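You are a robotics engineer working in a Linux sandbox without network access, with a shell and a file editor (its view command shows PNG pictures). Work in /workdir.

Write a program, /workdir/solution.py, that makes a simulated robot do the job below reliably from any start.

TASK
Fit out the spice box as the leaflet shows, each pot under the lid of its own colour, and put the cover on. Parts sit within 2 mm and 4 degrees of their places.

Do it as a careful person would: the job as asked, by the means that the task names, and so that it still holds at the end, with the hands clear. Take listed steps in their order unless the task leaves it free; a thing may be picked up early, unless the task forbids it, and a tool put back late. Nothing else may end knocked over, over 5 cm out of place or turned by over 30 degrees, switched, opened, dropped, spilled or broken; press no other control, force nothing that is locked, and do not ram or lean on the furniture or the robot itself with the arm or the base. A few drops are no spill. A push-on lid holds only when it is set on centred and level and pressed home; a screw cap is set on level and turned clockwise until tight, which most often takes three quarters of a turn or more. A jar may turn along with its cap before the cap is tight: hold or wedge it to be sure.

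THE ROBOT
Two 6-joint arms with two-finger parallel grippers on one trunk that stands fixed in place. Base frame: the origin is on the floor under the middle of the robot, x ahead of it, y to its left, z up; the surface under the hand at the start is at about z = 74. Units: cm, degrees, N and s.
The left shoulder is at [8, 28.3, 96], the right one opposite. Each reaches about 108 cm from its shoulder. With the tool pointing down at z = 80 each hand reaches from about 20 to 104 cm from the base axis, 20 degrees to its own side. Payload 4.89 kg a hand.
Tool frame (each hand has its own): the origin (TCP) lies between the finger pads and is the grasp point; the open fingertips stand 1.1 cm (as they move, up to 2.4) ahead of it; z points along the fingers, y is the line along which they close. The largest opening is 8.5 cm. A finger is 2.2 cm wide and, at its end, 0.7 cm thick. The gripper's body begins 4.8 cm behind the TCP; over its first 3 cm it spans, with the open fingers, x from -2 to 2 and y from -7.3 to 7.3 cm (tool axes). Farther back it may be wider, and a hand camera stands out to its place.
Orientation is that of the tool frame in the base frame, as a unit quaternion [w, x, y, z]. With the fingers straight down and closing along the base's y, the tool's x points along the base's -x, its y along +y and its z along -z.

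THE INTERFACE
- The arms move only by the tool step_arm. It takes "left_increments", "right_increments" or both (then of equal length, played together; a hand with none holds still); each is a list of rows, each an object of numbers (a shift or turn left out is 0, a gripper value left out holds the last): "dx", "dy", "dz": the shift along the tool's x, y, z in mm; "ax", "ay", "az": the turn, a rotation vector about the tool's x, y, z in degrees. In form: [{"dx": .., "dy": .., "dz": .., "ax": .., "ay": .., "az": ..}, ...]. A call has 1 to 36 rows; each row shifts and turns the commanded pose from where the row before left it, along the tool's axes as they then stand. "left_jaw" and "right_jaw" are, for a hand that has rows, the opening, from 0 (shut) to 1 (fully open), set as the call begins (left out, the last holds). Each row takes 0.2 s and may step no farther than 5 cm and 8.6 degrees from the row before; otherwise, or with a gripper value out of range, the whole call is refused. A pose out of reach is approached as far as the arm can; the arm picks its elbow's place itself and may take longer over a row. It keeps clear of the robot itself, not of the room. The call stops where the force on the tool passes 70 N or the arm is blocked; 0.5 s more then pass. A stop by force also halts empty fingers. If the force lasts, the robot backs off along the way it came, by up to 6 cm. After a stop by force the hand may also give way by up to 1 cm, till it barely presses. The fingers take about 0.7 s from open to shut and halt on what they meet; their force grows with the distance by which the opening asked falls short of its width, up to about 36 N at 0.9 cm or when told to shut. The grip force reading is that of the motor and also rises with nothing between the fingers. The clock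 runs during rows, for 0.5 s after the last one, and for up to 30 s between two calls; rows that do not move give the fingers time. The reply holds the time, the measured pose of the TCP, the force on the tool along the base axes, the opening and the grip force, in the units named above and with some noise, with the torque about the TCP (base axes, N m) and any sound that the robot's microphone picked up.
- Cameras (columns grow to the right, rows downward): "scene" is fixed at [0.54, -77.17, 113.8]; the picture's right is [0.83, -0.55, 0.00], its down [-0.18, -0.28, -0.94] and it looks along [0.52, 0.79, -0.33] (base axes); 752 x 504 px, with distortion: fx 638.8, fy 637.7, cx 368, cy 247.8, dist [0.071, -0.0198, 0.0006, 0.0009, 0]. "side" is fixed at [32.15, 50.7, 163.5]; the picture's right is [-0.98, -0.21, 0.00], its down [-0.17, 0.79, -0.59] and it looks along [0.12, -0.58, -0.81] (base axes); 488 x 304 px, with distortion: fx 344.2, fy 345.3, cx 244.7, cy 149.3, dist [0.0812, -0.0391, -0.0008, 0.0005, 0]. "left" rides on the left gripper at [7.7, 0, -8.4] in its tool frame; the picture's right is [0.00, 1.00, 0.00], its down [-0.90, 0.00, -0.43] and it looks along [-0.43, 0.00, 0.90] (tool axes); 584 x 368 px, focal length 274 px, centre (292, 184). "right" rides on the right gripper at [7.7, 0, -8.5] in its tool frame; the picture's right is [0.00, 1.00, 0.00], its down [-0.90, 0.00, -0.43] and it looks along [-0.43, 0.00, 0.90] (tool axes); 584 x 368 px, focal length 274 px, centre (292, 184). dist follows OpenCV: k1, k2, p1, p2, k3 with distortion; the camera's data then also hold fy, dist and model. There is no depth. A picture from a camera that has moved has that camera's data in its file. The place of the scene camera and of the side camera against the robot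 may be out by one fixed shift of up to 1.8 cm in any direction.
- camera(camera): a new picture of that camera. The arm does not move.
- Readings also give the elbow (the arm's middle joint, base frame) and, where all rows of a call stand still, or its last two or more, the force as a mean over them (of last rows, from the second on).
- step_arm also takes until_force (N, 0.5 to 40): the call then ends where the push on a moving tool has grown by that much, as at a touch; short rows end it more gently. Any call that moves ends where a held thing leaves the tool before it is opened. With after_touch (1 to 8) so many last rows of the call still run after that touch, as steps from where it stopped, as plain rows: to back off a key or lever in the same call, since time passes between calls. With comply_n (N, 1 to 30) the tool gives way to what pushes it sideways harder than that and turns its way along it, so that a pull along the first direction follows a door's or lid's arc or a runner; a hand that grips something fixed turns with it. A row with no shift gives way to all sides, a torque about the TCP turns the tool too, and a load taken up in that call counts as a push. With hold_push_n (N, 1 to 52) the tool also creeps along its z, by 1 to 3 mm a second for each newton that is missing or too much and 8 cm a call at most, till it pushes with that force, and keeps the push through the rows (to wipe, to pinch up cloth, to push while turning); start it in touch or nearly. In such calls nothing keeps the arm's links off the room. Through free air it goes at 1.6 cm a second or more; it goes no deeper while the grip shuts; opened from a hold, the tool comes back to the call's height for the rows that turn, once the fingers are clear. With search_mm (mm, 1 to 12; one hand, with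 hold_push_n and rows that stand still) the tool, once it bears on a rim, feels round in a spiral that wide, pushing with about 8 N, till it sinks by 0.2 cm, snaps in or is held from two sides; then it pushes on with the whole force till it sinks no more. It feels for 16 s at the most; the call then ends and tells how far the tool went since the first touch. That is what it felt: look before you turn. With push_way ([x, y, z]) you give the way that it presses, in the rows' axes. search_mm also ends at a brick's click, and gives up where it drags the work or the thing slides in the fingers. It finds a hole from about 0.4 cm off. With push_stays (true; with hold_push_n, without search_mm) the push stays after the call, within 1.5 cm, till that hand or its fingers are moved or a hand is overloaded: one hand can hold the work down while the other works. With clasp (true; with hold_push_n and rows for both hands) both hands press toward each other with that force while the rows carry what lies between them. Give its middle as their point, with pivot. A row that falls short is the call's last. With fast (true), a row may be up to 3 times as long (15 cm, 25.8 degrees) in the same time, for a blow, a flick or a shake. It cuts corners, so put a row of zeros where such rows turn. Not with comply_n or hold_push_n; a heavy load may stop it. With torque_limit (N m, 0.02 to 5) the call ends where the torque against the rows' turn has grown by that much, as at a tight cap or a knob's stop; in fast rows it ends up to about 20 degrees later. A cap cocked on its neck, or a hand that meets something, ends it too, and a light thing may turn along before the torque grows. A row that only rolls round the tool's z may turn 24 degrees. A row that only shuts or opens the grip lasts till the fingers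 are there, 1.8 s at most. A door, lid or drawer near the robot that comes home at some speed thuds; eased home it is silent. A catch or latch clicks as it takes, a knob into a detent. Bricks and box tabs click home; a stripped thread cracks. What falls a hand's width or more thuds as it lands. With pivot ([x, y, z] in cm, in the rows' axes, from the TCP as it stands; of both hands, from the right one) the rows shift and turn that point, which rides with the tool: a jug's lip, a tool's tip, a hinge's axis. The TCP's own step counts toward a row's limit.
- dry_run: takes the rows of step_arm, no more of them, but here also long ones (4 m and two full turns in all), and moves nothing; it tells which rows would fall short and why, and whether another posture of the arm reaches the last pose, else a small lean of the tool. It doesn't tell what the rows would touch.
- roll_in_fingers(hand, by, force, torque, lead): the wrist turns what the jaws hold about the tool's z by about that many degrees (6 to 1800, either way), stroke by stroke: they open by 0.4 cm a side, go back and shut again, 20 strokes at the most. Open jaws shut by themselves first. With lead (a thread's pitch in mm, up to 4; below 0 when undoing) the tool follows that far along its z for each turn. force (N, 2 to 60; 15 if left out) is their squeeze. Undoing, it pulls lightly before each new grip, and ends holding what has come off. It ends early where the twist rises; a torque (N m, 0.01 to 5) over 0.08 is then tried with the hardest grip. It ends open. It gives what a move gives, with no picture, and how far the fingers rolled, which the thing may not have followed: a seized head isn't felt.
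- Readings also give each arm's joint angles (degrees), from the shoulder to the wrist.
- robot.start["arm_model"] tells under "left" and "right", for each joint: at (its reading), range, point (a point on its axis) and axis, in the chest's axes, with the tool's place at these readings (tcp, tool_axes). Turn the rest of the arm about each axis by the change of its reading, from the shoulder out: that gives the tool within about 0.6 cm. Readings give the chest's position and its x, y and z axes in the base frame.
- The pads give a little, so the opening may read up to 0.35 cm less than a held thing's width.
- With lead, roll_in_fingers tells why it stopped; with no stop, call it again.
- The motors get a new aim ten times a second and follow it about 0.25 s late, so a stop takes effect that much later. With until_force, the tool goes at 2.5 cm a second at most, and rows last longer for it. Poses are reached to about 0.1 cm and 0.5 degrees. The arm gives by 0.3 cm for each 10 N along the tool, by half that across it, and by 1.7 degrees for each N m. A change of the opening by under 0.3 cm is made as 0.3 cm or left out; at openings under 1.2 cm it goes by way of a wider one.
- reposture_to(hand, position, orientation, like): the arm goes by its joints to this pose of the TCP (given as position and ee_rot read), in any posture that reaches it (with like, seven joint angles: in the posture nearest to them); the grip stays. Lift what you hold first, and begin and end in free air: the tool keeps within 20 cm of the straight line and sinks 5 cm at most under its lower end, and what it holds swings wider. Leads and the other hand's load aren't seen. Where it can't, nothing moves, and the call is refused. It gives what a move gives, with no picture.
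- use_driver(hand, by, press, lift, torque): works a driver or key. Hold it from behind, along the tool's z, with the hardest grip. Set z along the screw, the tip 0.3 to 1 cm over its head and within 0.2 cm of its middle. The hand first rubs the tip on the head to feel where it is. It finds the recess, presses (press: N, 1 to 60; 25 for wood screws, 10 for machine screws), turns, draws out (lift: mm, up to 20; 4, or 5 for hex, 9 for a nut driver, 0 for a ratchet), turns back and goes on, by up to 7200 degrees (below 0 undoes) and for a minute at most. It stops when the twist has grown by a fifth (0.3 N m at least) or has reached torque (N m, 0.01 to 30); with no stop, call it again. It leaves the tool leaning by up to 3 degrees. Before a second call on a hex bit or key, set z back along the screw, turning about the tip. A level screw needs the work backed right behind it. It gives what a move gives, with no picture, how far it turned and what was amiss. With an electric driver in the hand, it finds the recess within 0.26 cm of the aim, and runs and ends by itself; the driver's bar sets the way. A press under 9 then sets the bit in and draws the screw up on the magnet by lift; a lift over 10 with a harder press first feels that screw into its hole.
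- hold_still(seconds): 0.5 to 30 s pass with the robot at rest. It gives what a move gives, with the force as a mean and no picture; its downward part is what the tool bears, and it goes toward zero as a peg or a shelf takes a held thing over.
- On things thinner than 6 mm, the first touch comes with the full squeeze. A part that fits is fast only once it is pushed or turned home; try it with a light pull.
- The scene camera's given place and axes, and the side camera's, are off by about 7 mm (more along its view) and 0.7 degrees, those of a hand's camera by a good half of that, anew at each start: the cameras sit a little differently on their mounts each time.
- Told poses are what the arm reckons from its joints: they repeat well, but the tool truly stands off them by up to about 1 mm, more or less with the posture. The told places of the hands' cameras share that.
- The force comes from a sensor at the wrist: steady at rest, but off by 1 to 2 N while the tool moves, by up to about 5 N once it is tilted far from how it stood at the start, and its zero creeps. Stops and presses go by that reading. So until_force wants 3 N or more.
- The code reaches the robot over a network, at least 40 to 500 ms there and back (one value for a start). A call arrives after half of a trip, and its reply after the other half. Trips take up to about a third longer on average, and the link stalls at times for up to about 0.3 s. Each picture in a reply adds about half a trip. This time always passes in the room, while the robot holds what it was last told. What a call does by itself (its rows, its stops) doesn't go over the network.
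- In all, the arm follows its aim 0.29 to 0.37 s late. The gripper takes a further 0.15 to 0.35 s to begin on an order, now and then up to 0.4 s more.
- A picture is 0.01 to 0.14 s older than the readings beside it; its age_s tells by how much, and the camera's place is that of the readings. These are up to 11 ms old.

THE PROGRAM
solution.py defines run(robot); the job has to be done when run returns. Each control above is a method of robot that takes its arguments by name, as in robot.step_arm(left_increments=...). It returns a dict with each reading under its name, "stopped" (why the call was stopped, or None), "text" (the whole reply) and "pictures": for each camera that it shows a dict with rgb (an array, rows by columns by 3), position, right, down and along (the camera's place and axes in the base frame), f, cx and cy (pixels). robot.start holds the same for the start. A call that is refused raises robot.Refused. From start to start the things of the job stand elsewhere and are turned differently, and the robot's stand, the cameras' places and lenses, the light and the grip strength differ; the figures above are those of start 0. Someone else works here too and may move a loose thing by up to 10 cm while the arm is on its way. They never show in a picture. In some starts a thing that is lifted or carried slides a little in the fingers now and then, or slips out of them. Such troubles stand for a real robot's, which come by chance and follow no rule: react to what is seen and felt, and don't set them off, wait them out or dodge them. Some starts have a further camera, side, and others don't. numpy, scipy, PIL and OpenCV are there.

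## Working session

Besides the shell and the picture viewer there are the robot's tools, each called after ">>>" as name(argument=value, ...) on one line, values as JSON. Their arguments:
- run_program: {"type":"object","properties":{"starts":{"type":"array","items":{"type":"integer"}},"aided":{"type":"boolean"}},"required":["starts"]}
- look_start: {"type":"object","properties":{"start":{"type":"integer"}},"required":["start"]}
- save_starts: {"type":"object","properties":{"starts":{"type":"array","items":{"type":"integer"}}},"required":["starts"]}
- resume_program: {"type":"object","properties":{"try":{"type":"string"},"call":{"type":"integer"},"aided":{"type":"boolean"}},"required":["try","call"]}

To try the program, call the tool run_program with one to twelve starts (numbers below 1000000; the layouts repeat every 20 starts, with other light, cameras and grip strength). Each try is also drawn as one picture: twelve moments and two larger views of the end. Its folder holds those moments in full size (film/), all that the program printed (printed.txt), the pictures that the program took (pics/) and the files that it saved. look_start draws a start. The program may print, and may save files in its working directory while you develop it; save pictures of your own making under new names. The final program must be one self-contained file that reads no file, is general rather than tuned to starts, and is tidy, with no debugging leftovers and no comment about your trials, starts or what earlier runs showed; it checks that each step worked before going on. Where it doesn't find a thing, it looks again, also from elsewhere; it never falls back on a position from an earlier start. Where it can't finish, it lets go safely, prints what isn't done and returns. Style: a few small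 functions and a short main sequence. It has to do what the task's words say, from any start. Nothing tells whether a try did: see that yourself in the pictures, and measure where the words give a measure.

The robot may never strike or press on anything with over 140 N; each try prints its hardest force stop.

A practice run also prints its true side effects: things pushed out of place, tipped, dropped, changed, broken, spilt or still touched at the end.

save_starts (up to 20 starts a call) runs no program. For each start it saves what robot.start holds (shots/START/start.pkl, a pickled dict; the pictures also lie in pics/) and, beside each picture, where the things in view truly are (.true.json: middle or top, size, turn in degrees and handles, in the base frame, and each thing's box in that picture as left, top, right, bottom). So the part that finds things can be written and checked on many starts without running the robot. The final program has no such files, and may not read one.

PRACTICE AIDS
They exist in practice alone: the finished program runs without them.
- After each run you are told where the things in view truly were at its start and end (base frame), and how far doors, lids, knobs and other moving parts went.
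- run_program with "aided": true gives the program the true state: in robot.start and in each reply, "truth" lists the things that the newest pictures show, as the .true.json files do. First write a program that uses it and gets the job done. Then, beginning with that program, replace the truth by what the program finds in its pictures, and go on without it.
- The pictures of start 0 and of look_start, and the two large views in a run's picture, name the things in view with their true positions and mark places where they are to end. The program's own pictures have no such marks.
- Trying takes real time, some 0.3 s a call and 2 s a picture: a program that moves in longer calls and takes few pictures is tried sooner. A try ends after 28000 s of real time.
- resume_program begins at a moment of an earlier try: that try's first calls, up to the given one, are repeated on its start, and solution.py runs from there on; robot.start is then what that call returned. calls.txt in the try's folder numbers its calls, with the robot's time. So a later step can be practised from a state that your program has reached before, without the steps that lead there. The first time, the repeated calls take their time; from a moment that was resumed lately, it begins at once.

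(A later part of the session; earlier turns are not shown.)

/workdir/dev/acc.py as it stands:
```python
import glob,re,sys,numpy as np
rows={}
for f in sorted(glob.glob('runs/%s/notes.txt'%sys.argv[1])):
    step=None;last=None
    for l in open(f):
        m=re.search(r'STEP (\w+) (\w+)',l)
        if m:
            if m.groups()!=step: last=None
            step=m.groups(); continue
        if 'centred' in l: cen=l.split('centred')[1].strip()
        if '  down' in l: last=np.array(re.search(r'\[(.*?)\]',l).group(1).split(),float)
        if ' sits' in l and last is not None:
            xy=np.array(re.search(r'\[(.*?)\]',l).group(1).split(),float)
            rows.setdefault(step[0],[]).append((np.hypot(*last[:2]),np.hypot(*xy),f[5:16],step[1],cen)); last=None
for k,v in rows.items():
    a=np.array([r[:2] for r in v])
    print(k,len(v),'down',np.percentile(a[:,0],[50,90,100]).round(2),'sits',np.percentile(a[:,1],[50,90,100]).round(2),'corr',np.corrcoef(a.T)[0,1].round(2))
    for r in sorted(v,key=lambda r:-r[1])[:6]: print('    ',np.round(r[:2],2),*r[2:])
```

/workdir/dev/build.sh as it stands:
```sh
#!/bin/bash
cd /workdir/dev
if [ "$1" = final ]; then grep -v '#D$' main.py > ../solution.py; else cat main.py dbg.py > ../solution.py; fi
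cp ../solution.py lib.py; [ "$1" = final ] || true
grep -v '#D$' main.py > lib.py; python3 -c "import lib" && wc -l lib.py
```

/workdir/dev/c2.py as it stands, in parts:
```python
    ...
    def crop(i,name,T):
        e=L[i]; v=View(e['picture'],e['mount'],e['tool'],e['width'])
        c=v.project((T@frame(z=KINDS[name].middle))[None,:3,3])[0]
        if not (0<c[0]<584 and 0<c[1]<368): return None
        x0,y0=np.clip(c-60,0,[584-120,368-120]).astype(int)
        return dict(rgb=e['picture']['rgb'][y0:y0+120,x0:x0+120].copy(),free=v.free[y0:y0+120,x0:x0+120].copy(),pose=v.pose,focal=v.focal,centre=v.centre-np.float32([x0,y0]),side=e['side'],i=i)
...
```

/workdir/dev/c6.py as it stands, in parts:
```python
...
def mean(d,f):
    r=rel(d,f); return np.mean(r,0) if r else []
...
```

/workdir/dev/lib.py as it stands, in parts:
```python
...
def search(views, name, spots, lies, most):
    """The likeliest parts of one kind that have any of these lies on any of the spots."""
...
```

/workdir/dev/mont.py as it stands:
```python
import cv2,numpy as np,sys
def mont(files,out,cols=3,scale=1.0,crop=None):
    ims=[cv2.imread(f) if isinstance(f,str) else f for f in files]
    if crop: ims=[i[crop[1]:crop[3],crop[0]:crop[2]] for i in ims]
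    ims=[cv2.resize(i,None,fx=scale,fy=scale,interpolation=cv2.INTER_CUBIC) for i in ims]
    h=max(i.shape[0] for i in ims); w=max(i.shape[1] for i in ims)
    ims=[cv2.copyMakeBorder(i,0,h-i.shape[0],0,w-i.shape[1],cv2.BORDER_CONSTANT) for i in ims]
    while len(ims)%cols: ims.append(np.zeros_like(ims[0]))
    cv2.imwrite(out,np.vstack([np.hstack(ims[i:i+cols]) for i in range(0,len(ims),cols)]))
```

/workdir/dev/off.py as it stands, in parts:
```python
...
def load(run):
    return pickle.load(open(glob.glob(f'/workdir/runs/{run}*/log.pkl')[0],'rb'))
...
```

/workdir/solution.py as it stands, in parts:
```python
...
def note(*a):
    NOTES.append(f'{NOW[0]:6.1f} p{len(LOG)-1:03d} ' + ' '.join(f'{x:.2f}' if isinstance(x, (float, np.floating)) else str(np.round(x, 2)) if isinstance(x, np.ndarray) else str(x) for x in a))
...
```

```bash
cd /workdir; cat > dev/basest.py <<'E'
import glob,re,sys,numpy as np
for pat in sys.argv[1:]:
    rows={};downs={}
    for f in sorted(glob.glob('runs/%s/notes.txt'%pat)):
        step=None
        for l in open(f):
            m=re.search(r'STEP (\w+) (\w+)',l)
            if m: step=m.groups(); continue
            m=re.search(r' base \[(.*?)\] ([\d.]+)',l)
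            if m and step: rows.setdefault(step,[]).append(np.r_[np.array(m.group(1).split(),float)[[0,1,5]],float(m.group(2))])
            if '  down' in l:
                downs.setdefault(step[0],[]).append(np.array(re.search(r'\[(.*?)\]',l).group(1).split(),float)[2])
    print(pat)
    for k,v in rows.items():
        a=np.array(v); print('  ',k,len(a),'mean',a[:,:3].mean(0).round(3),'sd',a[:,:3].std(0).round(3),'support',np.percentile(a[:,3],[0,10,50]).round(2))
    for k,v in downs.items(): print('   down',k,len(v),np.percentile(v,[0,10,50,90,100]).round(2))
E
python3 dev/basest.py '029*' '034*'; python3 dev/acc.py '034*' | grep -v '^    '; python3 dev/acc.py '029*' | grep -v '^    '; grep -h "MISHAP\|STOPPED" runs/034_start113/notes.txt runs/034_start112/notes.txt | cut -c1-200
```

```text
029*
   ('plate', 'None') 12 mean [ 0.012  0.01  -0.087] sd [0.017 0.024 0.073] support [0.94 1.   1.  ]
   ('pot', 'red') 13 mean [-0.008  0.008 -0.013] sd [0.03  0.025 0.075] support [0.98 1.   1.  ]
   ('pot', 'green') 15 mean [ 0.007 -0.008  0.027] sd [0.033 0.017 0.052] support [0.98 0.99 1.  ]
   ('pot', 'blue') 13 mean [-0.005  0.002  0.005] sd [0.032 0.02  0.059] support [1. 1. 1.]
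   ('pot', 'white') 14 mean [-0.001 -0.004  0.02 ] sd [0.023 0.017 0.063] support [0.96 0.99 1.  ]
   ('lid', 'red') 10 mean [ 0.007  0.001 -0.034] sd [0.024 0.017 0.052] support [1. 1. 1.]
   ('lid', 'green') 11 mean [0.005 0.005 0.01 ] sd [0.021 0.015 0.064] support [1. 1. 1.]
   ('lid', 'blue') 11 mean [-0.002 -0.004 -0.023] sd [0.019 0.01  0.084] support [1. 1. 1.]
   ('lid', 'white') 10 mean [0.004 0.002 0.011] sd [0.014 0.015 0.093] support [1. 1. 1.]
   ('cover', 'None') 10 mean [0.001 0.004 0.014] sd [0.015 0.009 0.06 ] support [1. 1. 1.]
   down plate 12 [0.04 0.08 0.12 0.6  0.74]
   down pot 55 [-0.29 -0.04  0.06  1.44  2.  ]
   down lid 42 [-0.18 -0.14 -0.08  0.12  0.49]
   down cover 10 [-0.09 -0.09 -0.05 -0.03 -0.02]
034*
   ('plate', 'None') 6 mean [-0.005  0.02  -0.083] sd [0.008 0.028 0.069] support [1. 1. 1.]
   ('pot', 'red') 6 mean [-0.008  0.003 -0.072] sd [0.019 0.012 0.024] support [0.98 0.99 1.  ]
   ('pot', 'green') 8 mean [ 0.001 -0.015  0.069] sd [0.043 0.014 0.086] support [0.98 0.98 1.  ]
   ('pot', 'blue') 11 mean [ 0.011 -0.001  0.033] sd [0.022 0.024 0.061] support [1. 1. 1.]
   ('pot', 'white') 6 mean [-0.03   0.013 -0.102] sd [0.018 0.012 0.079] support [1. 1. 1.]
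   ('lid', 'red') 7 mean [-0.011  0.004 -0.066] sd [0.032 0.03  0.151] support [1. 1. 1.]
   ('lid', 'green') 8 mean [0.029 0.005 0.075] sd [0.028 0.023 0.067] support [1. 1. 1.]
   ('lid', 'blue') 6 mean [-0.008 -0.013 -0.05 ] sd [0.038 0.025 0.029] support [1. 1. 1.]
   ('lid', 'white') 6 mean [-0.003 -0.02   0.093] sd [0.018 0.026 0.145] support [1. 1. 1.]
   ('cover', 'None') 6 mean [0.008 0.023 0.083] sd [0.025 0.022 0.074] support [1. 1. 1.]
   down plate 6 [0.02 0.05 0.1  0.12 0.12]
   down pot 31 [-0.07 -0.04  0.05  1.26  1.63]
   down lid 26 [-0.17 -0.14 -0.09  0.06  0.44]
   down cover 6 [-0.1  -0.08 -0.06 -0.04 -0.03]
plate 6 down [0.04 0.07 0.09] sits [0.04 0.07 0.08] corr 0.63
pot 26 down [0.07 0.13 0.18] sits [0.06 0.11 0.2 ] corr 0.18
lid 24 down [0.04 0.07 0.1 ] sits [0.06 0.1  0.12] corr 0.45
cover 6 down [0.03 0.05 0.06] sits [0.04 0.05 0.05] corr -0.29
plate 10 down [0.05 0.06 0.07] sits [0.04 0.09 0.1 ] corr 0.55
pot 42 down [0.06 0.09 0.17] sits [0.07 0.13 0.19] corr 0.07
lid 40 down [0.05 0.07 0.11] sits [0.07 0.1  0.14] corr 0.25
cover 10 down [0.04 0.06 0.07] sits [0.04 0.06 0.06] corr 0.04
 406.0 p061 MISHAP the left hand was held up: out of reach
 368.3 p056 STOPPED stopped in row 7 (left hand): the held thing left the tool; the commanded pose is now the measured one 3.72 [42.91 14.68 87.67 0.54 -179.66 0.18]
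 368.3 p056 MISHAP the left hand was held up: stopped in row 7 (left hand): the held thing left the tool; the commanded pose is now the measured one
 460.5 p071 MISHAP the pot has to be set down first
 605.7 p092 MISHAP the lid has been moved
 732.6 p113 STOPPED stopped in row 7 (right hand): the held thing left the tool; the commanded pose is now the measured one 0.84 [55.49 -16.18 85.99 -0.00 -179.66 -0.54]
 732.6 p113 MISHAP the right hand was held up: stopped in row 7 (right hand): the held thing left the tool; the commanded pose is now the measured one
```

```bash
cd /workdir; grep -n -B8 -A4 "MISHAP" runs/034_start113/notes.txt | cut -c1-260
```

```text
76- 375.3 p057 STEP lid red
77- 388.8 p059  inspect [60.91 24.25 74.84 -0.40 0.06 -0.00] 0.87 moved [-0.03 -0.07 0.05 0.81 0.79 0.00] lid [ 0.27 -0.24  0.15 -0.03]
78- 388.8 p059  way 0.00 0.00 [60.92 24.28 78.49 -0.40 0.06 -0.00]
79- 392.6 p060  pre [0.01 -0.01 -0.01 -0.01 0.07 0.00] 0.86
80- 398.7 p060  grip 1.36 18.60 [0.6, 0.2, -0.4]
81- 404.1 p061  hold [-0.11 0.21 0.15 1.63 -18.58 -1.29] 0.60 1.36
82- 404.1 p061  base [-0.03 0.06 0.00 -0.00 0.00 -0.25] 1.00
83- 404.1 p061 SHORT left [82.18 3.20 84.57 -0.59 -161.74 -2.26] [82.11 3.56 86.30 -0.33 -165.97 -1.84] ['chest position: [0.03, -0.01, 95.99]', 'chest axes: [[1.0, 0.0, -0.0002], [0.0, 1.0, 0.0], [0.0002, 0.0, 1.0]]']
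84: 406.0 p061 MISHAP the left hand was held up: out of reach
85- 406.0 p061  unreachable 0.19 [86.28 12.36 78.56 0.00 18.36 0.00]
86- 406.0 p061  way 0.22 0.22 [82.28 14.36 78.56 0.00 18.36 0.00]
87- 421.7 p061 LAG [0.21 0.33 0.07 0.21 0.15 -0.15]
88- 464.4 p073  found lid [66.93 -1.33 74.66 -1.25 0.59 0.00] 0.98 [-0.08  0.07 -0.07  0.12] 
```

```bash
cd /workdir; python3 - <<'E'
import json,glob,numpy as np
from PIL import Image
tiles=[]
for s in range(20):
    best=None
    for f in glob.glob(f'shots/{s}/pics/*.true.json'):
        d=json.load(open(f))
        for t in d['things']:
            if 'leaflet' in t['name']:
                k=[k for k in t if 'box' in k][0]; b=t[k]; a=(b[2]-b[0])*(b[3]-b[1])
                if best is None or a>best[0]: best=(a,f.replace('.true.json','.png'),b)
    if best:
        im=Image.open(best[1]).convert('RGB').crop(tuple(map(int,best[2]))); print(s,best[1][-14:],im.size,end='; '); tiles.append(im.resize((300,260),Image.LANCZOS))
    else: print(s,'none',end='; '); tiles.append(Image.new('RGB',(300,260)))
W=Image.new('RGB',(1500,1040))
for i,t in enumerate(tiles): W.paste(t,(i%5*300,i//5*260))
W.save('pics/leaflets_again.png')
E
```

```text
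0 /000_scene.png (267, 227); 1 none; 2 /000_scene.png (250, 205); 3 /000_scene.png (277, 225); 4 /000_scene.png (236, 206); 5 /000_scene.png (229, 252); 6 none; 7 none; 8 /000_scene.png (265, 236); 9 /000_right.png (378, 206); 10 /000_scene.png (262, 231); 11 /000_right.png (323, 176); 12 /000_scene.png (305, 239); 13 none; 14 /000_scene.png (236, 232); 15 /000_scene.png (276, 227); 16 /000_scene.png (314, 242); 17 none; 18 /000_scene.png (292, 241); 19 /000_right.png (389, 180); 
```

View /workdir/pics/leaflets_again.png

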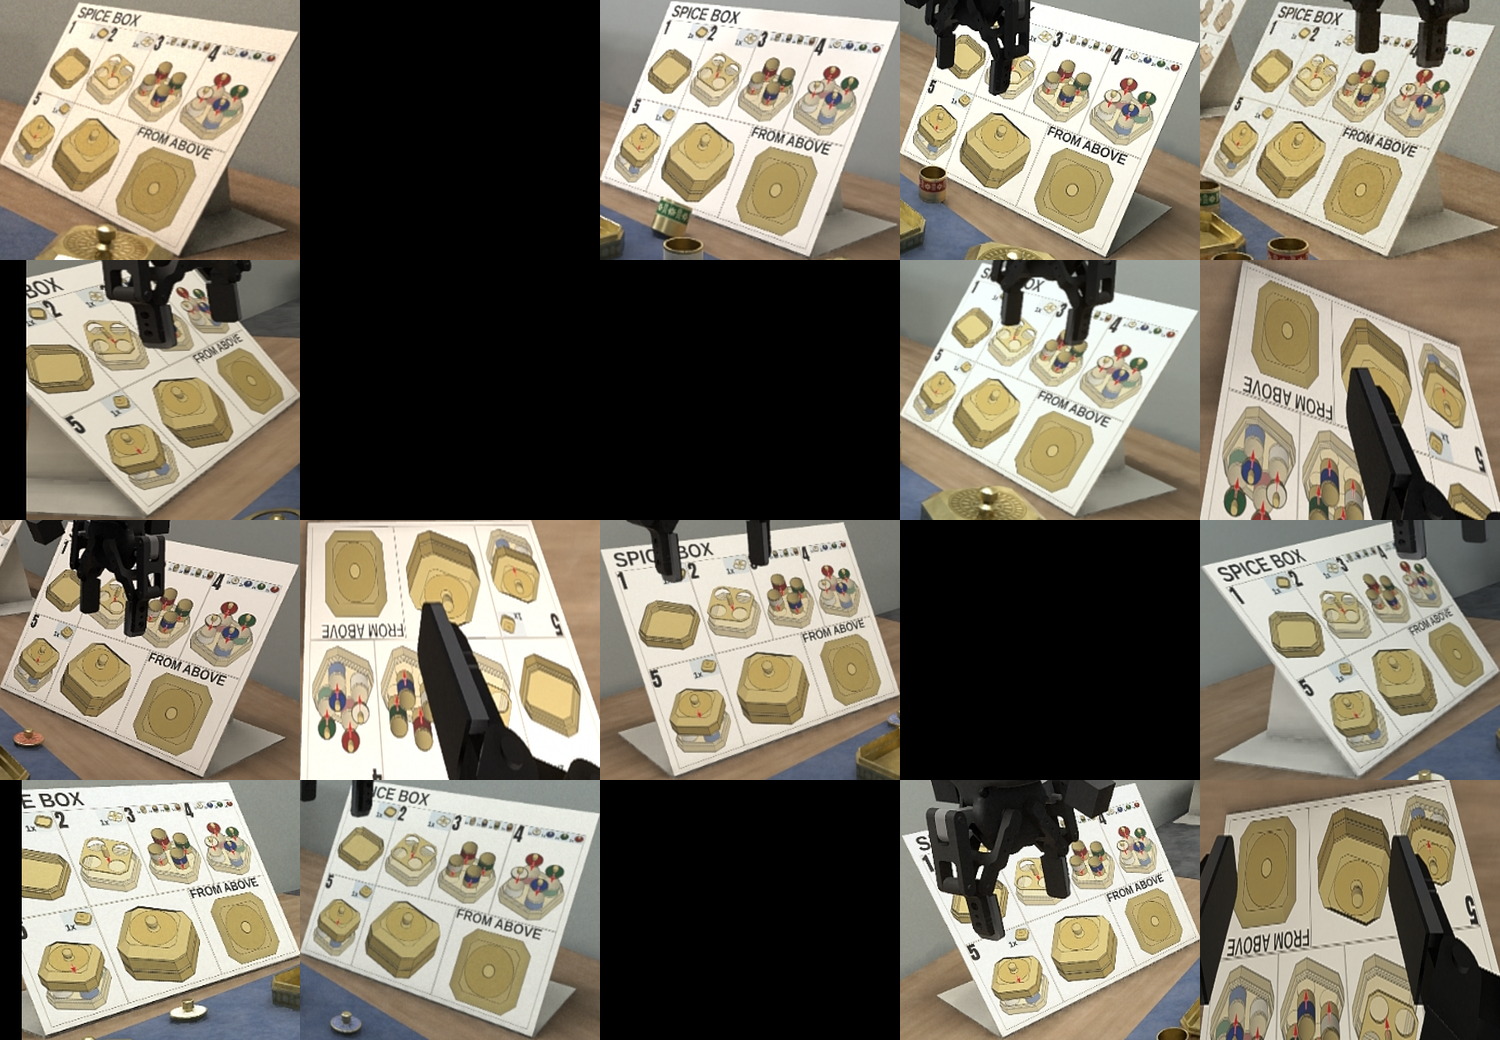

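```bash
cd /workdir; dev/build.sh final; cp solution.py dev/final_v10.py; cp dev/main.py dev/main_v10.py; diff dev/final_v9.py solution.py; md5sum solution.py; grep -c "note(\|#D\|pickle\|open(" solution.py
```

```text
850 lib.py
749c749,750
<             stand[:2, 3] = arm.base[:2, 3] + frame(az=heading(stand))[:2, 0] * 2.8  # the camera sees the base's near edge
---
>             if not colour:  # the camera has to see the base's near edge past a wide part
>                 stand[:2, 3] = arm.base[:2, 3] + frame(az=heading(stand))[:2, 0] * 2.8
eafb31436777d145ed74e90596601e37  solution.py
0
```

>>> run_program(starts=[118,119,120,121,122,123,124,125,126,127])

```text
start 118: the program ran to its end; ended at 696 s after 341 calls; force stops 0; side effects: none; picture: runs/035_start118/film.png
truly, at the start (base frame, cm): well plate middle [63.6, 39.3, 76.5], turned -101.0 degrees; red spice pot middle [43.7, -13.4, 77.0], turned -95.0 degrees; red pot lid middle [42.1, 12.5, 76.0], turned -107.0 degrees; green spice pot middle [36.3, 25.8, 77.0], turned -144.0 degrees; green pot lid middle [44.7, -21.7, 76.0], turned 126.0 degrees; blue spice pot middle [58.0, 20.8, 77.0], turned 17.0 degrees; blue pot lid middle [35.8, -27.9, 75.7], turned 109.0 degrees; white spice pot middle [44.7, 26.7, 77.0], turned 14.0 degrees; white pot lid middle [51.4, 43.9, 76.0], turned 76.0 degrees; spice box cover middle [59.2, -20.1, 78.4], turned 112.0 degrees; spice box base middle [53.5, 10.0, 76.4], turned -90.0 degrees; blue felt board middle [51.5, 10.0, 74.4], turned -90.0 degrees; spice box leaflet middle [86.9, 0.1, 87.3], turned -110.0 degrees; brass paperweight middle [52.0, 72.5, 74.8], turned 100.0 degrees
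truly, at the end (base frame, cm): well plate middle [53.5, 10.0, 78.2], turned -90.0 degrees; red spice pot middle [56.6, 13.1, 77.4], turned -51.0 degrees; red pot lid middle [56.6, 13.0, 80.0], turned -107.0 degrees; green spice pot middle [56.6, 6.9, 77.4], turned 172.0 degrees; green pot lid middle [56.6, 6.9, 80.0], turned 125.0 degrees; blue spice pot middle [50.4, 6.9, 77.4], turned 32.0 degrees; blue pot lid middle [50.4, 6.9, 80.0], turned 107.0 degrees; white spice pot middle [50.5, 13.0, 77.4], turned -31.0 degrees; white pot lid middle [50.4, 13.1, 80.0], turned 76.0 degrees; spice box cover middle [53.5, 10.0, 80.7], turned 90.0 degrees; red pill case middle [43.0, 72.5, 74.9], turned 90.0 degrees; brass paperweight middle [52.0, 72.5, 74.8], turned 100.0 degrees; green trinket case middle [62.0, 76.0, 74.8], turned -96.0 degrees
truly, parts that move: brown mailer right inner wall turns from 90 (shut) to 0 (open) degrees: 0 at the start, 0 to 0 on the way, 0 at the end; brown mailer right wall top turns from 90 (shut) to 0 (open) degrees: 0 at the start, 0 to 0 on the way, 0 at the end
the fingers missed the lid; looking again
The spice box is fitted out and covered.

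start 119: the program ran to its end; ended at 595 s after 301 calls; force stops 0; side effects: none; picture: runs/035_start119/film.png
truly, at the start (base frame, cm): well plate middle [62.2, 20.8, 76.5], turned 150.0 degrees; red spice pot middle [42.8, -23.7, 77.0], turned -87.0 degrees; red pot lid middle [45.6, 18.2, 76.0], turned -142.0 degrees; green spice pot middle [64.0, 7.3, 77.0], turned 90.0 degrees; green pot lid middle [39.0, -31.1, 76.0], turned 133.0 degrees; blue spice pot middle [56.6, 33.7, 76.6], turned 166.0 degrees; blue pot lid middle [67.1, -18.3, 76.0], turned -76.0 degrees; white spice pot middle [37.9, 10.4, 77.0], turned 165.0 degrees; white pot lid middle [54.5, 7.3, 76.0], turned 154.0 degrees; spice box cover middle [61.5, -37.9, 78.4], turned 78.0 degrees; spice box leaflet middle [84.5, -17.8, 87.3], turned -84.0 degrees
truly, at the end (base frame, cm): well plate middle [53.5, -5.0, 78.2], turned 180.0 degrees; red spice pot middle [56.7, -1.9, 77.4], turned -43.0 degrees; red pot lid middle [56.7, -1.9, 80.0], turned -142.0 degrees; green spice pot middle [56.6, -8.1, 77.4], turned 45.0 degrees; green pot lid middle [56.6, -8.1, 80.0], turned 134.0 degrees; blue spice pot middle [50.4, -8.0, 77.4], turned -149.0 degrees; blue pot lid middle [50.3, -8.0, 80.0], turned -76.0 degrees; white spice pot middle [50.4, -1.9, 77.4], turned 121.0 degrees; white pot lid middle [50.4, -1.9, 80.0], turned 154.0 degrees; spice box cover middle [53.5, -5.0, 80.7], turned 90.0 degrees; red pill case middle [43.0, 57.5, 74.9], turned 90.0 degrees; brass paperweight middle [52.0, 57.5, 74.8], turned 100.0 degrees; brown mailer right inner wall middle [48.0, 65.3, 74.1], turned to 0.0 degrees (shut 90.0, open 0.0); brown mailer right wall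 top middle [48.0, 68.5, 74.1], turned to 0.0 degrees (shut 90.0, open 0.0); green trinket case middle [62.0, 61.0, 74.8], turned -96.0 degrees; brown mailer right outer wall middle [48.0, 71.7, 74.1], turned to -0.0 degrees (shut 90.0, open 0.0)
truly, parts that move: brown mailer right inner wall turns from 90 (shut) to 0 (open) degrees: 0 at the start, 0 to 0 on the way, 0 at the end; brown mailer right wall top turns from 90 (shut) to 0 (open) degrees: 0 at the start, 0 to 0 on the way, 0 at the end; brown mailer right outer wall turns from 90 (shut) to 0 (open) degrees: -0 at the start, -0 to -0 on the way, -0 at the end; brown mailer right back ear turns from 90 (shut) to 0 (open) degrees: 0 at the start, 0 to 0 on the way, 0 at the end
The spice box is fitted out and covered.

start 120: the program ran to its end; ended at 778 s after 346 calls; force stops 0; side effects: none; picture: runs/035_start120/film.png
truly, at the start (base frame, cm): well plate middle [47.9, 28.1, 76.5], turned 160.0 degrees; red spice pot middle [32.2, -12.1, 77.0], turned 114.0 degrees; red pot lid middle [58.3, 12.3, 76.0], turned 66.0 degrees; green spice pot middle [49.8, 15.8, 77.0], turned 125.0 degrees; green pot lid middle [35.3, -37.8, 75.7], turned -21.0 degrees; blue spice pot middle [35.4, 24.2, 77.0], turned -95.0 degrees; blue pot lid middle [34.1, 4.9, 76.0], turned 162.0 degrees; white spice pot middle [43.7, -33.2, 77.0], turned 135.0 degrees; white pot lid middle [37.6, 14.3, 76.0], turned -46.0 degrees; spice box cover middle [57.2, -26.3, 78.4], turned -63.0 degrees; spice box leaflet middle [82.9, -6.0, 87.3], turned -96.0 degrees; spice box base middle [48.5, 0.0, 76.4], turned -90.0 degrees
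truly, at the end (base frame, cm): well plate middle [48.5, 0.1, 78.2], turned -180.0 degrees; red spice pot middle [51.6, 3.1, 77.4], turned 160.0 degrees; red pot lid middle [51.6, 3.1, 80.0], turned 66.0 degrees; green spice pot middle [51.6, -3.1, 77.4], turned 78.0 degrees; green pot lid middle [51.6, -3.1, 80.0], turned -24.0 degrees; blue spice pot middle [45.3, -3.0, 77.4], turned -50.0 degrees; blue pot lid middle [45.3, -3.0, 80.0], turned 163.0 degrees; white spice pot middle [45.4, 3.2, 77.4], turned 91.0 degrees; white pot lid middle [45.4, 3.1, 80.0], turned -47.0 degrees; spice box cover middle [48.5, 0.0, 80.7], turned -90.0 degrees; brass paperweight middle [47.0, 62.5, 74.8], turned 100.0 degrees; red pill case middle [38.0, 62.5, 74.9], turned 90.0 degrees; brown mailer right inner wall middle [43.0, 70.3, 74.1], turned to 0.0 degrees (shut 90.0, open 0.0)
truly, parts that move: brown mailer right inner wall turns from 90 (shut) to 0 (open) degrees: 0 at the start, 0 to 0 on the way, 0 at the end
the pot is not where it was; looking again
The spice box is fitted out and covered.

start 121: the program ran to its end; ended at 713 s after 307 calls; force stops 0; side effects: none; picture: runs/035_start121/film.png
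truly, at the start (base frame, cm): well plate middle [68.6, 31.3, 76.5], turned 142.0 degrees; red spice pot middle [79.8, -14.2, 77.0], turned 127.0 degrees; red pot lid middle [81.5, 28.5, 76.0], turned -174.0 degrees; green spice pot middle [60.9, 16.1, 77.0], turned 80.0 degrees; green pot lid middle [63.3, -25.2, 76.0], turned -90.0 degrees; blue spice pot middle [50.9, 16.1, 77.0], turned -61.0 degrees; blue pot lid middle [57.1, -37.6, 75.8], turned 11.0 degrees; white spice pot middle [56.2, -14.0, 77.0], turned 64.0 degrees; white pot lid middle [55.1, 33.1, 76.0], turned -133.0 degrees; spice box cover middle [77.1, -30.3, 78.4], turned 28.0 degrees; spice box base middle [68.5, 0.0, 76.4], turned -90.0 degrees; blue felt board middle [66.5, 0.0, 74.4], turned -90.0 degrees; red pill case middle [58.0, 62.5, 74.9], turned 90.0 degrees; brass paperweight middle [67.0, 62.5, 74.8], turned 100.0 degrees
truly, at the end (base frame, cm): well plate middle [68.5, 0.0, 78.2], turned 180.0 degrees; red spice pot middle [71.6, 3.1, 77.4], turned 172.0 degrees; red pot lid middle [71.6, 3.0, 80.0], turned -174.0 degrees; green spice pot middle [71.6, -3.2, 77.4], turned 35.0 degrees; green pot lid middle [71.6, -3.2, 80.0], turned -89.0 degrees; blue spice pot middle [65.3, -3.1, 77.4], turned -17.0 degrees; blue pot lid middle [65.3, -3.0, 80.0], turned 13.0 degrees; white spice pot middle [65.4, 3.1, 77.4], turned 20.0 degrees; white pot lid middle [65.4, 3.1, 80.0], turned -133.0 degrees; spice box cover middle [68.5, 0.0, 80.7], turned 0.0 degrees
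truly, parts that move: brown mailer right inner wall turns from 90 (shut) to 0 (open) degrees: 0 at the start, 0 to 0 on the way, 0 at the end; brown mailer right front ear turns from 90 (shut) to 0 (open) degrees: -0 at the start, -0 to -0 on the way, -0 at the end; brown mailer right wall top turns from 90 (shut) to 0 (open) degrees: 0 at the start, 0 to 0 on the way, 0 at the end; brown mailer right outer wall turns from 90 (shut) to 0 (open) degrees: -0 at the start, -0 to -0 on the way, -0 at the end
The spice box is fitted out and covered.

start 122: the program ran to its end; ended at 629 s after 299 calls; force stops 0; side effects: none; picture: runs/035_start122/film.png
truly, at the start (base frame, cm): well plate middle [63.4, 35.7, 76.5], turned -40.0 degrees; red spice pot middle [38.6, -4.4, 77.0], turned -109.0 degrees; red pot lid middle [58.9, 22.2, 76.0], turned 148.0 degrees; green spice pot middle [68.4, 1.6, 76.8], turned 2.0 degrees; green pot lid middle [50.8, -21.2, 76.0], turned -57.0 degrees; blue spice pot middle [42.3, 14.7, 77.0], turned 46.0 degrees; blue pot lid middle [43.1, -33.1, 75.7], turned 2.0 degrees; white spice pot middle [59.6, -11.3, 77.0], turned -86.0 degrees; white pot lid middle [50.2, 34.5, 76.0], turned 70.0 degrees; spice box cover middle [65.3, -28.5, 78.2], turned -90.0 degrees; spice box base middle [53.5, 5.0, 76.4], turned -90.0 degrees; blue felt board middle [51.5, 5.0, 74.4], turned -90.0 degrees; brass paperweight middle [52.0, 67.5, 74.8], turned 100.0 degrees; red pill case middle [43.0, 67.5, 74.9], turned 90.0 degrees; green trinket case middle [62.0, 71.0, 74.8], turned -96.0 degrees; spice box leaflet middle [85.8, 7.5, 87.3], turned -86.0 degrees
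truly, at the end (base frame, cm): well plate middle [53.5, 5.0, 78.2], turned 0.0 degrees; red spice pot middle [56.6, 8.1, 77.4], turned -64.0 degrees; red pot lid middle [56.6, 8.1, 80.0], turned 148.0 degrees; green spice pot middle [56.6, 1.9, 77.4], turned -43.0 degrees; green pot lid middle [56.6, 1.9, 80.0], turned -57.0 degrees; blue spice pot middle [50.4, 1.9, 77.4], turned 90.0 degrees; blue pot lid middle [50.4, 1.9, 80.0], turned 4.0 degrees; white spice pot middle [50.4, 8.1, 77.4], turned -131.0 degrees; white pot lid middle [50.4, 8.1, 80.0], turned 70.0 degrees; spice box cover middle [53.5, 5.0, 80.7], turned -90.0 degrees; red pill case middle [43.0, 67.5, 74.9], turned 90.0 degrees; brass paperweight middle [52.0, 67.5, 74.8], turned 100.0 degrees; brown mailer right inner wall middle [48.0, 75.3, 74.1], turned to 0.0 degrees (shut 90.0, open 0.0); green trinket case middle [62.0, 71.0, 74.8], turned -96.0 degrees; brown mailer right wall top middle [48.0, 78.5, 74.1], turned to 0.0 degrees (shut 90.0, open 0.0); brown mailer right outer wall middle [48.0, 81.7, 74.1], turned to -0.0 degrees (shut 90.0, open 0.0)
truly, parts that move: brown mailer right inner wall turns from 90 (shut) to 0 (open) degrees: 0 at the start, 0 to 0 on the way, 0 at the end; brown mailer right wall top turns from 90 (shut) to 0 (open) degrees: 0 at the start, 0 to 0 on the way, 0 at the end; brown mailer right outer wall turns from 90 (shut) to 0 (open) degrees: -0 at the start, -0 to -0 on the way, -0 at the end
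The spice box is fitted out and covered.

start 123: the program ran to its end; ended at 1018 s after 448 calls; force stops 0; side effects: none; picture: runs/035_start123/film.png
truly, at the start (base frame, cm): well plate middle [55.1, 32.5, 76.5], turned -138.0 degrees; red spice pot middle [62.3, -1.9, 77.0], turned -163.0 degrees; red pot lid middle [55.2, 16.5, 76.0], turned -160.0 degrees; green spice pot middle [32.2, -4.1, 77.0], turned 5.0 degrees; green pot lid middle [39.1, -38.8, 76.0], turned -2.0 degrees; blue spice pot middle [33.7, 33.0, 76.8], turned 162.0 degrees; blue pot lid middle [33.8, -27.8, 76.0], turned 137.0 degrees; white spice pot middle [32.5, -11.5, 77.0], turned 107.0 degrees; white pot lid middle [40.8, 24.2, 76.0], turned 175.0 degrees; spice box cover middle [55.5, -27.0, 78.4], turned 36.0 degrees; spice box leaflet middle [79.7, -5.5, 87.3], turned -81.0 degrees; spice box base middle [48.5, -5.0, 76.4], turned -90.0 degrees; blue felt board middle [46.5, -5.0, 74.4], turned -90.0 degrees
truly, at the end (base frame, cm): well plate middle [48.5, -5.0, 78.2], turned -180.0 degrees; red spice pot middle [51.6, -1.9, 77.4], turned -130.0 degrees; red pot lid middle [51.6, -1.9, 80.0], turned -163.0 degrees; green spice pot middle [51.6, -8.1, 77.4], turned -40.0 degrees; green pot lid middle [51.6, -8.1, 80.0], turned -3.0 degrees; blue spice pot middle [45.4, -8.1, 77.4], turned -154.0 degrees; blue pot lid middle [45.4, -8.1, 80.0], turned -170.0 degrees; white spice pot middle [45.5, -1.9, 77.4], turned 62.0 degrees; white pot lid middle [45.4, -1.9, 80.0], turned 158.0 degrees; spice box cover middle [48.5, -5.0, 80.7], turned 1.0 degrees; brass paperweight middle [47.0, 57.5, 74.8], turned 100.0 degrees; red pill case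 middle [38.0, 57.5, 74.9], turned 90.0 degrees; brown mailer right inner wall middle [43.0, 65.4, 74.1], turned to 0.0 degrees (shut 90.0, open 0.0); green trinket case middle [57.0, 61.0, 74.8], turned -96.0 degrees; brown mailer right wall top middle [43.0, 68.5, 74.1], turned to 0.0 degrees (shut 90.0, open 0.0); brown mailer right outer wall middle [43.0, 71.8, 74.1], turned to -0.0 degrees (shut 90.0, open 0.0)
truly, parts that move: brown mailer right inner wall turns from 90 (shut) to 0 (open) degrees: 0 at the start, 0 to 0 on the way, 0 at the end; brown mailer right wall top turns from 90 (shut) to 0 (open) degrees: 0 at the start, 0 to 0 on the way, 0 at the end; brown mailer right outer wall turns from 90 (shut) to 0 (open) degrees: -0 at the start, -0 to -0 on the way, -0 at the end; brown mailer right front ear turns from 90 (shut) to 0 (open) degrees: -0 at the start, -0 to -0 on the way, -0 at the end
the left hand was held up: stopped in row 5 (left hand): the held thing left the tool; the commanded pose is now the measured one; looking again
the right hand was held up: stopped in row 5 (right hand): the held thing left the tool; the commanded pose is now the measured one; looking again
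the left hand was held up: stopped in row 7 (left hand): the held thing left the tool; the commanded pose is now the measured one; looking again
The spice box is fitted out and covered.

start 124: the program ran to its end; ended at 571 s after 300 calls; force stops 0; side effects: none; picture: runs/035_start124/film.png
truly, at the start (base frame, cm): well plate middle [53.8, 36.4, 76.5], turned 88.0 degrees; red spice pot middle [61.4, -7.2, 77.0], turned 113.0 degrees; red pot lid middle [40.5, 7.7, 76.0], turned -135.0 degrees; green spice pot middle [61.6, 16.6, 77.0], turned -45.0 degrees; green pot lid middle [36.0, -25.7, 76.0], turned -164.0 degrees; blue spice pot middle [48.2, 17.4, 77.0], turned 68.0 degrees; blue pot lid middle [42.0, -1.1, 76.0], turned -93.0 degrees; white spice pot middle [54.0, -8.7, 77.0], turned -163.0 degrees; white pot lid middle [53.3, 24.9, 76.0], turned -58.0 degrees; spice box cover middle [66.2, -26.2, 78.3], turned -20.0 degrees; brass paperweight middle [52.0, 67.5, 74.8], turned 100.0 degrees; green trinket case middle [62.0, 71.0, 74.8], turned -96.0 degrees; spice box base middle [53.5, 5.0, 76.4], turned -90.0 degrees; red pill case middle [43.0, 67.5, 74.9], turned 90.0 degrees; blue felt board middle [51.5, 5.0, 74.4], turned -90.0 degrees; brown mailer right inner wall middle [48.0, 75.3, 74.1], turned to 0.0 degrees (shut 90.0, open 0.0)
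truly, at the end (base frame, cm): well plate middle [53.5, 5.0, 78.2], turned 90.0 degrees; red spice pot middle [56.6, 8.1, 77.4], turned 158.0 degrees; red pot lid middle [56.6, 8.1, 80.0], turned -136.0 degrees; green spice pot middle [56.7, 1.9, 77.4], turned -90.0 degrees; green pot lid middle [56.6, 1.8, 80.0], turned -165.0 degrees; blue spice pot middle [50.4, 1.9, 77.4], turned 111.0 degrees; blue pot lid middle [50.3, 1.9, 80.0], turned -93.0 degrees; white spice pot middle [50.4, 8.1, 77.4], turned 151.0 degrees; white pot lid middle [50.4, 8.1, 80.0], turned -58.0 degrees; spice box cover middle [53.5, 5.0, 80.7], turned 0.0 degrees; red pill case middle [43.0, 67.5, 74.9], turned 90.0 degrees; brass paperweight middle [52.0, 67.5, 74.8], turned 100.0 degrees; brown mailer right inner wall middle [48.0, 75.3, 74.1], turned to 0.0 degrees (shut 90.0, open 0.0); green trinket case middle [62.0, 71.0, 74.8], turned -96.0 degrees; brown mailer right outer wall middle [48.0, 81.7, 74.1], turned to -0.0 degrees (shut 90.0, open 0.0); brown mailer right front ear middle [39.6, 82.5, 74.1], turned to -0.0 degrees (shut 90.0, open 0.0)
truly, parts that move: brown mailer right inner wall turns from 90 (shut) to 0 (open) degrees: 0 at the start, 0 to 0 on the way, 0 at the end; brown mailer right wall top turns from 90 (shut) to 0 (open) degrees: 0 at the start, 0 to 0 on the way, 0 at the end; brown mailer right outer wall turns from 90 (shut) to 0 (open) degrees: -0 at the start, -0 to -0 on the way, -0 at the end; brown mailer right front ear turns from 90 (shut) to 0 (open) degrees: -0 at the start, -0 to -0 on the way, -0 at the end
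The spice box is fitted out and covered.

start 125: the program ran to its end; ended at 661 s after 327 calls; force stops 0; side effects: none; picture: runs/035_start125/film.png
truly, at the start (base frame, cm): well plate middle [55.9, 17.0, 76.5], turned -105.0 degrees; red spice pot middle [42.4, 10.3, 77.0], turned -34.0 degrees; red pot lid middle [31.5, -3.6, 76.0], turned -30.0 degrees; green spice pot middle [43.8, 28.8, 76.6], turned -3.0 degrees; green pot lid middle [36.7, -20.3, 76.0], turned -62.0 degrees; blue spice pot middle [59.8, -2.5, 77.0], turned 27.0 degrees; blue pot lid middle [43.8, -34.7, 76.0], turned -119.0 degrees; white spice pot middle [50.7, 5.1, 77.0], turned -116.0 degrees; white pot lid middle [35.1, 25.1, 76.0], turned -142.0 degrees; spice box cover middle [58.8, -30.5, 78.4], turned -112.0 degrees; spice box base middle [48.5, -10.0, 76.4], turned -90.0 degrees; blue felt board middle [46.5, -10.0, 74.4], turned -90.0 degrees; spice box leaflet middle [81.9, -7.1, 87.3], turned -86.0 degrees
truly, at the end (base frame, cm): well plate middle [48.5, -10.0, 78.2], turned -90.0 degrees; red spice pot middle [51.6, -6.9, 77.4], turned 11.0 degrees; red pot lid middle [51.6, -6.8, 80.0], turned -31.0 degrees; green spice pot middle [51.6, -13.0, 77.4], turned -48.0 degrees; green pot lid middle [51.6, -13.0, 80.0], turned -59.0 degrees; blue spice pot middle [45.4, -13.1, 77.4], turned 72.0 degrees; blue pot lid middle [45.4, -13.1, 80.0], turned -122.0 degrees; white spice pot middle [45.4, -6.8, 77.4], turned -160.0 degrees; white pot lid middle [45.4, -6.9, 80.0], turned -142.0 degrees; spice box cover middle [48.5, -10.0, 80.7], turned -90.0 degrees; brass paperweight middle [47.0, 52.5, 74.8], turned 100.0 degrees; red pill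 case middle [38.0, 52.5, 74.9], turned 90.0 degrees; brown mailer right inner wall middle [43.0, 60.3, 74.1], turned to 0.0 degrees (shut 90.0, open 0.0); green trinket case middle [57.0, 56.0, 74.8], turned -96.0 degrees; brown mailer right wall top middle [43.0, 63.5, 74.1], turned to 0.0 degrees (shut 90.0, open 0.0); brown mailer right outer wall middle [43.0, 66.7, 74.1], turned to -0.0 degrees (shut 90.0, open 0.0)
truly, parts that move: brown mailer right inner wall turns from 90 (shut) to 0 (open) degrees: 0 at the start, 0 to 0 on the way, 0 at the end; brown mailer right wall top turns from 90 (shut) to 0 (open) degrees: 0 at the start, 0 to 0 on the way, 0 at the end; brown mailer right outer wall turns from 90 (shut) to 0 (open) degrees: -0 at the start, -0 to -0 on the way, -0 at the end
the fingers missed the lid; looking again
The spice box is fitted out and covered.

start 126: the program ran to its end; ended at 622 s after 311 calls; force stops 0; side effects: none; picture: runs/035_start126/film.png
truly, at the start (base frame, cm): well plate middle [77.1, 24.9, 76.5], turned -170.0 degrees; red spice pot middle [64.7, -36.6, 77.0], turned 37.0 degrees; red pot lid middle [57.5, 0.7, 76.0], turned -124.0 degrees; green spice pot middle [65.2, 23.4, 77.0], turned -92.0 degrees; green pot lid middle [79.8, -16.1, 76.0], turned -111.0 degrees; blue spice pot middle [56.6, -10.1, 77.0], turned -156.0 degrees; blue pot lid middle [57.5, -33.7, 76.0], turned 163.0 degrees; white spice pot middle [81.9, 9.0, 77.0], turned -148.0 degrees; white pot lid middle [59.9, 34.3, 75.1], turned 150.0 degrees; spice box cover middle [83.4, -36.2, 78.4], turned 86.0 degrees; blue felt board middle [71.5, -5.0, 74.4], turned -90.0 degrees; spice box base middle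 [73.5, -5.0, 76.4], turned -90.0 degrees; red pill case middle [63.0, 57.5, 74.9], turned 90.0 degrees
truly, at the end (base frame, cm): well plate middle [73.5, -5.0, 78.2], turned 180.0 degrees; red spice pot middle [76.7, -1.8, 77.4], turned 83.0 degrees; red pot lid middle [76.6, -1.9, 80.0], turned -124.0 degrees; green spice pot middle [76.5, -8.0, 77.4], turned -136.0 degrees; green pot lid middle [76.6, -8.0, 80.0], turned -111.0 degrees; blue spice pot middle [70.4, -8.1, 77.4], turned -111.0 degrees; blue pot lid middle [70.3, -8.1, 80.0], turned 164.0 degrees; white spice pot middle [70.4, -1.9, 77.4], turned 168.0 degrees; white pot lid middle [70.4, -1.8, 80.0], turned 150.0 degrees; spice box cover middle [73.5, -5.0, 80.7], turned 90.0 degrees; red pill case middle [63.0, 57.5, 74.9], turned 90.0 degrees; brown mailer right front ear middle [59.6, 72.5, 74.1], turned to -0.0 degrees (shut 90.0, open 0.0); brown mailer right inner wall middle [68.0, 65.3, 74.1], turned to 0.0 degrees (shut 90.0, open 0.0); brass paperweight middle [72.0, 57.5, 74.8], turned 100.0 degrees; brown mailer right wall top middle [68.0, 68.5, 74.1], turned to 0.0 degrees (shut 90.0, open 0.0); brown mailer right outer wall middle [68.0, 71.7, 74.1], turned to -0.0 degrees (shut 90.0, open 0.0)
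truly, parts that move: brown mailer right front ear turns from 90 (shut) to 0 (open) degrees: -0 at the start, -0 to -0 on the way, -0 at the end; brown mailer right inner wall turns from 90 (shut) to 0 (open) degrees: 0 at the start, 0 to 0 on the way, 0 at the end; brown mailer right wall top turns from 90 (shut) to 0 (open) degrees: 0 at the start, 0 to 0 on the way, 0 at the end; brown mailer right outer wall turns from 90 (shut) to 0 (open) degrees: -0 at the start, -0 to -0 on the way, -0 at the end
The spice box is fitted out and covered.

start 127: the program ran to its end; ended at 729 s after 351 calls; force stops 0; side effects: none; picture: runs/035_start127/film.png
truly, at the start (base frame, cm): well plate middle [76.8, 34.9, 76.5], turned -9.0 degrees; red spice pot middle [61.3, -27.9, 77.0], turned -51.0 degrees; red pot lid middle [92.0, 16.9, 76.0], turned -24.0 degrees; green spice pot middle [92.0, 26.8, 77.0], turned 120.0 degrees; green pot lid middle [62.8, -35.2, 76.0], turned -74.0 degrees; blue spice pot middle [61.1, -5.0, 77.0], turned 56.0 degrees; blue pot lid middle [59.9, -19.9, 75.8], turned 62.0 degrees; white spice pot middle [79.9, -15.0, 77.0], turned 164.0 degrees; white pot lid middle [83.0, 11.7, 76.0], turned -9.0 degrees; spice box cover middle [83.0, -32.8, 78.4], turned 30.0 degrees; spice box base middle [78.5, 0.0, 76.4], turned -90.0 degrees; blue felt board middle [76.5, 0.0, 74.4], turned -90.0 degrees
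truly, at the end (base frame, cm): well plate middle [78.5, 0.0, 78.2], turned 0.0 degrees; red spice pot middle [81.6, 3.1, 77.4], turned -6.0 degrees; red pot lid middle [81.7, 3.1, 80.0], turned -24.0 degrees; green spice pot middle [81.7, -3.1, 77.4], turned 74.0 degrees; green pot lid middle [81.7, -3.0, 80.0], turned -74.0 degrees; blue spice pot middle [75.3, -3.0, 77.4], turned 101.0 degrees; blue pot lid middle [75.3, -3.1, 80.0], turned 58.0 degrees; white spice pot middle [75.4, 3.2, 77.4], turned 119.0 degrees; white pot lid middle [75.4, 3.2, 80.0], turned 33.0 degrees; spice box cover middle [78.5, 0.1, 80.7], turned 0.0 degrees; red pill case middle [68.0, 62.5, 74.9], turned 90.0 degrees; brown mailer right front ear middle [64.6, 77.5, 74.1], turned to -0.0 degrees (shut 90.0, open 0.0)
truly, parts that move: brown mailer right front ear turns from 90 (shut) to 0 (open) degrees: -0 at the start, -0 to -0 on the way, -0 at the end; brown mailer right inner wall turns from 90 (shut) to 0 (open) degrees: 0 at the start, 0 to 0 on the way, 0 at the end
the left hand was held up: stopped in row 5 (left hand): the held thing left the tool; the commanded pose is now the measured one; looking again
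The spice box is fitted out and covered.
```

```bash
cd /workdir; cat dev/at.py; for r in 035_start118 035_start125; do echo == $r; head -3 runs/$r/calls.txt | cut -c1-250; ls runs/$r | head; ls runs/$r/pics | wc -l; done
```

```text
import sys,glob,cv2,json; sys.path.insert(0,'dev')
from mont import mont
run=sys.argv[1]
calls=[l.split() for l in open(f'runs/{run}/calls.txt') if 'camera' in l]
fs=sorted((f for f in glob.glob(f'runs/{run}/pics/*.png') if '/000_' not in f),key=lambda f:int(f.split('/')[-1].split('_')[0]))
ims=[]
for t in map(float,sys.argv[2:]):
    i=min(range(len(calls)),key=lambda i:abs(float(calls[i][1])-t))
    im=cv2.imread(fs[i]); cv2.putText(im,calls[i][1],(5,20),0,0.7,(0,255,255),2); ims.append(im)
mont(ims,'pics/at.png',3,0.9)
== 035_start118
1 1.9 s step_arm
2 3.3 s step_arm
3 3.5 s camera
calls.txt
film
film.png
pics
printed.txt
solution.py
220
== 035_start125
1 3.1 s step_arm
2 5.1 s step_arm
3 5.2 s camera
calls.txt
film
film.png
pics
printed.txt
solution.py
214
```

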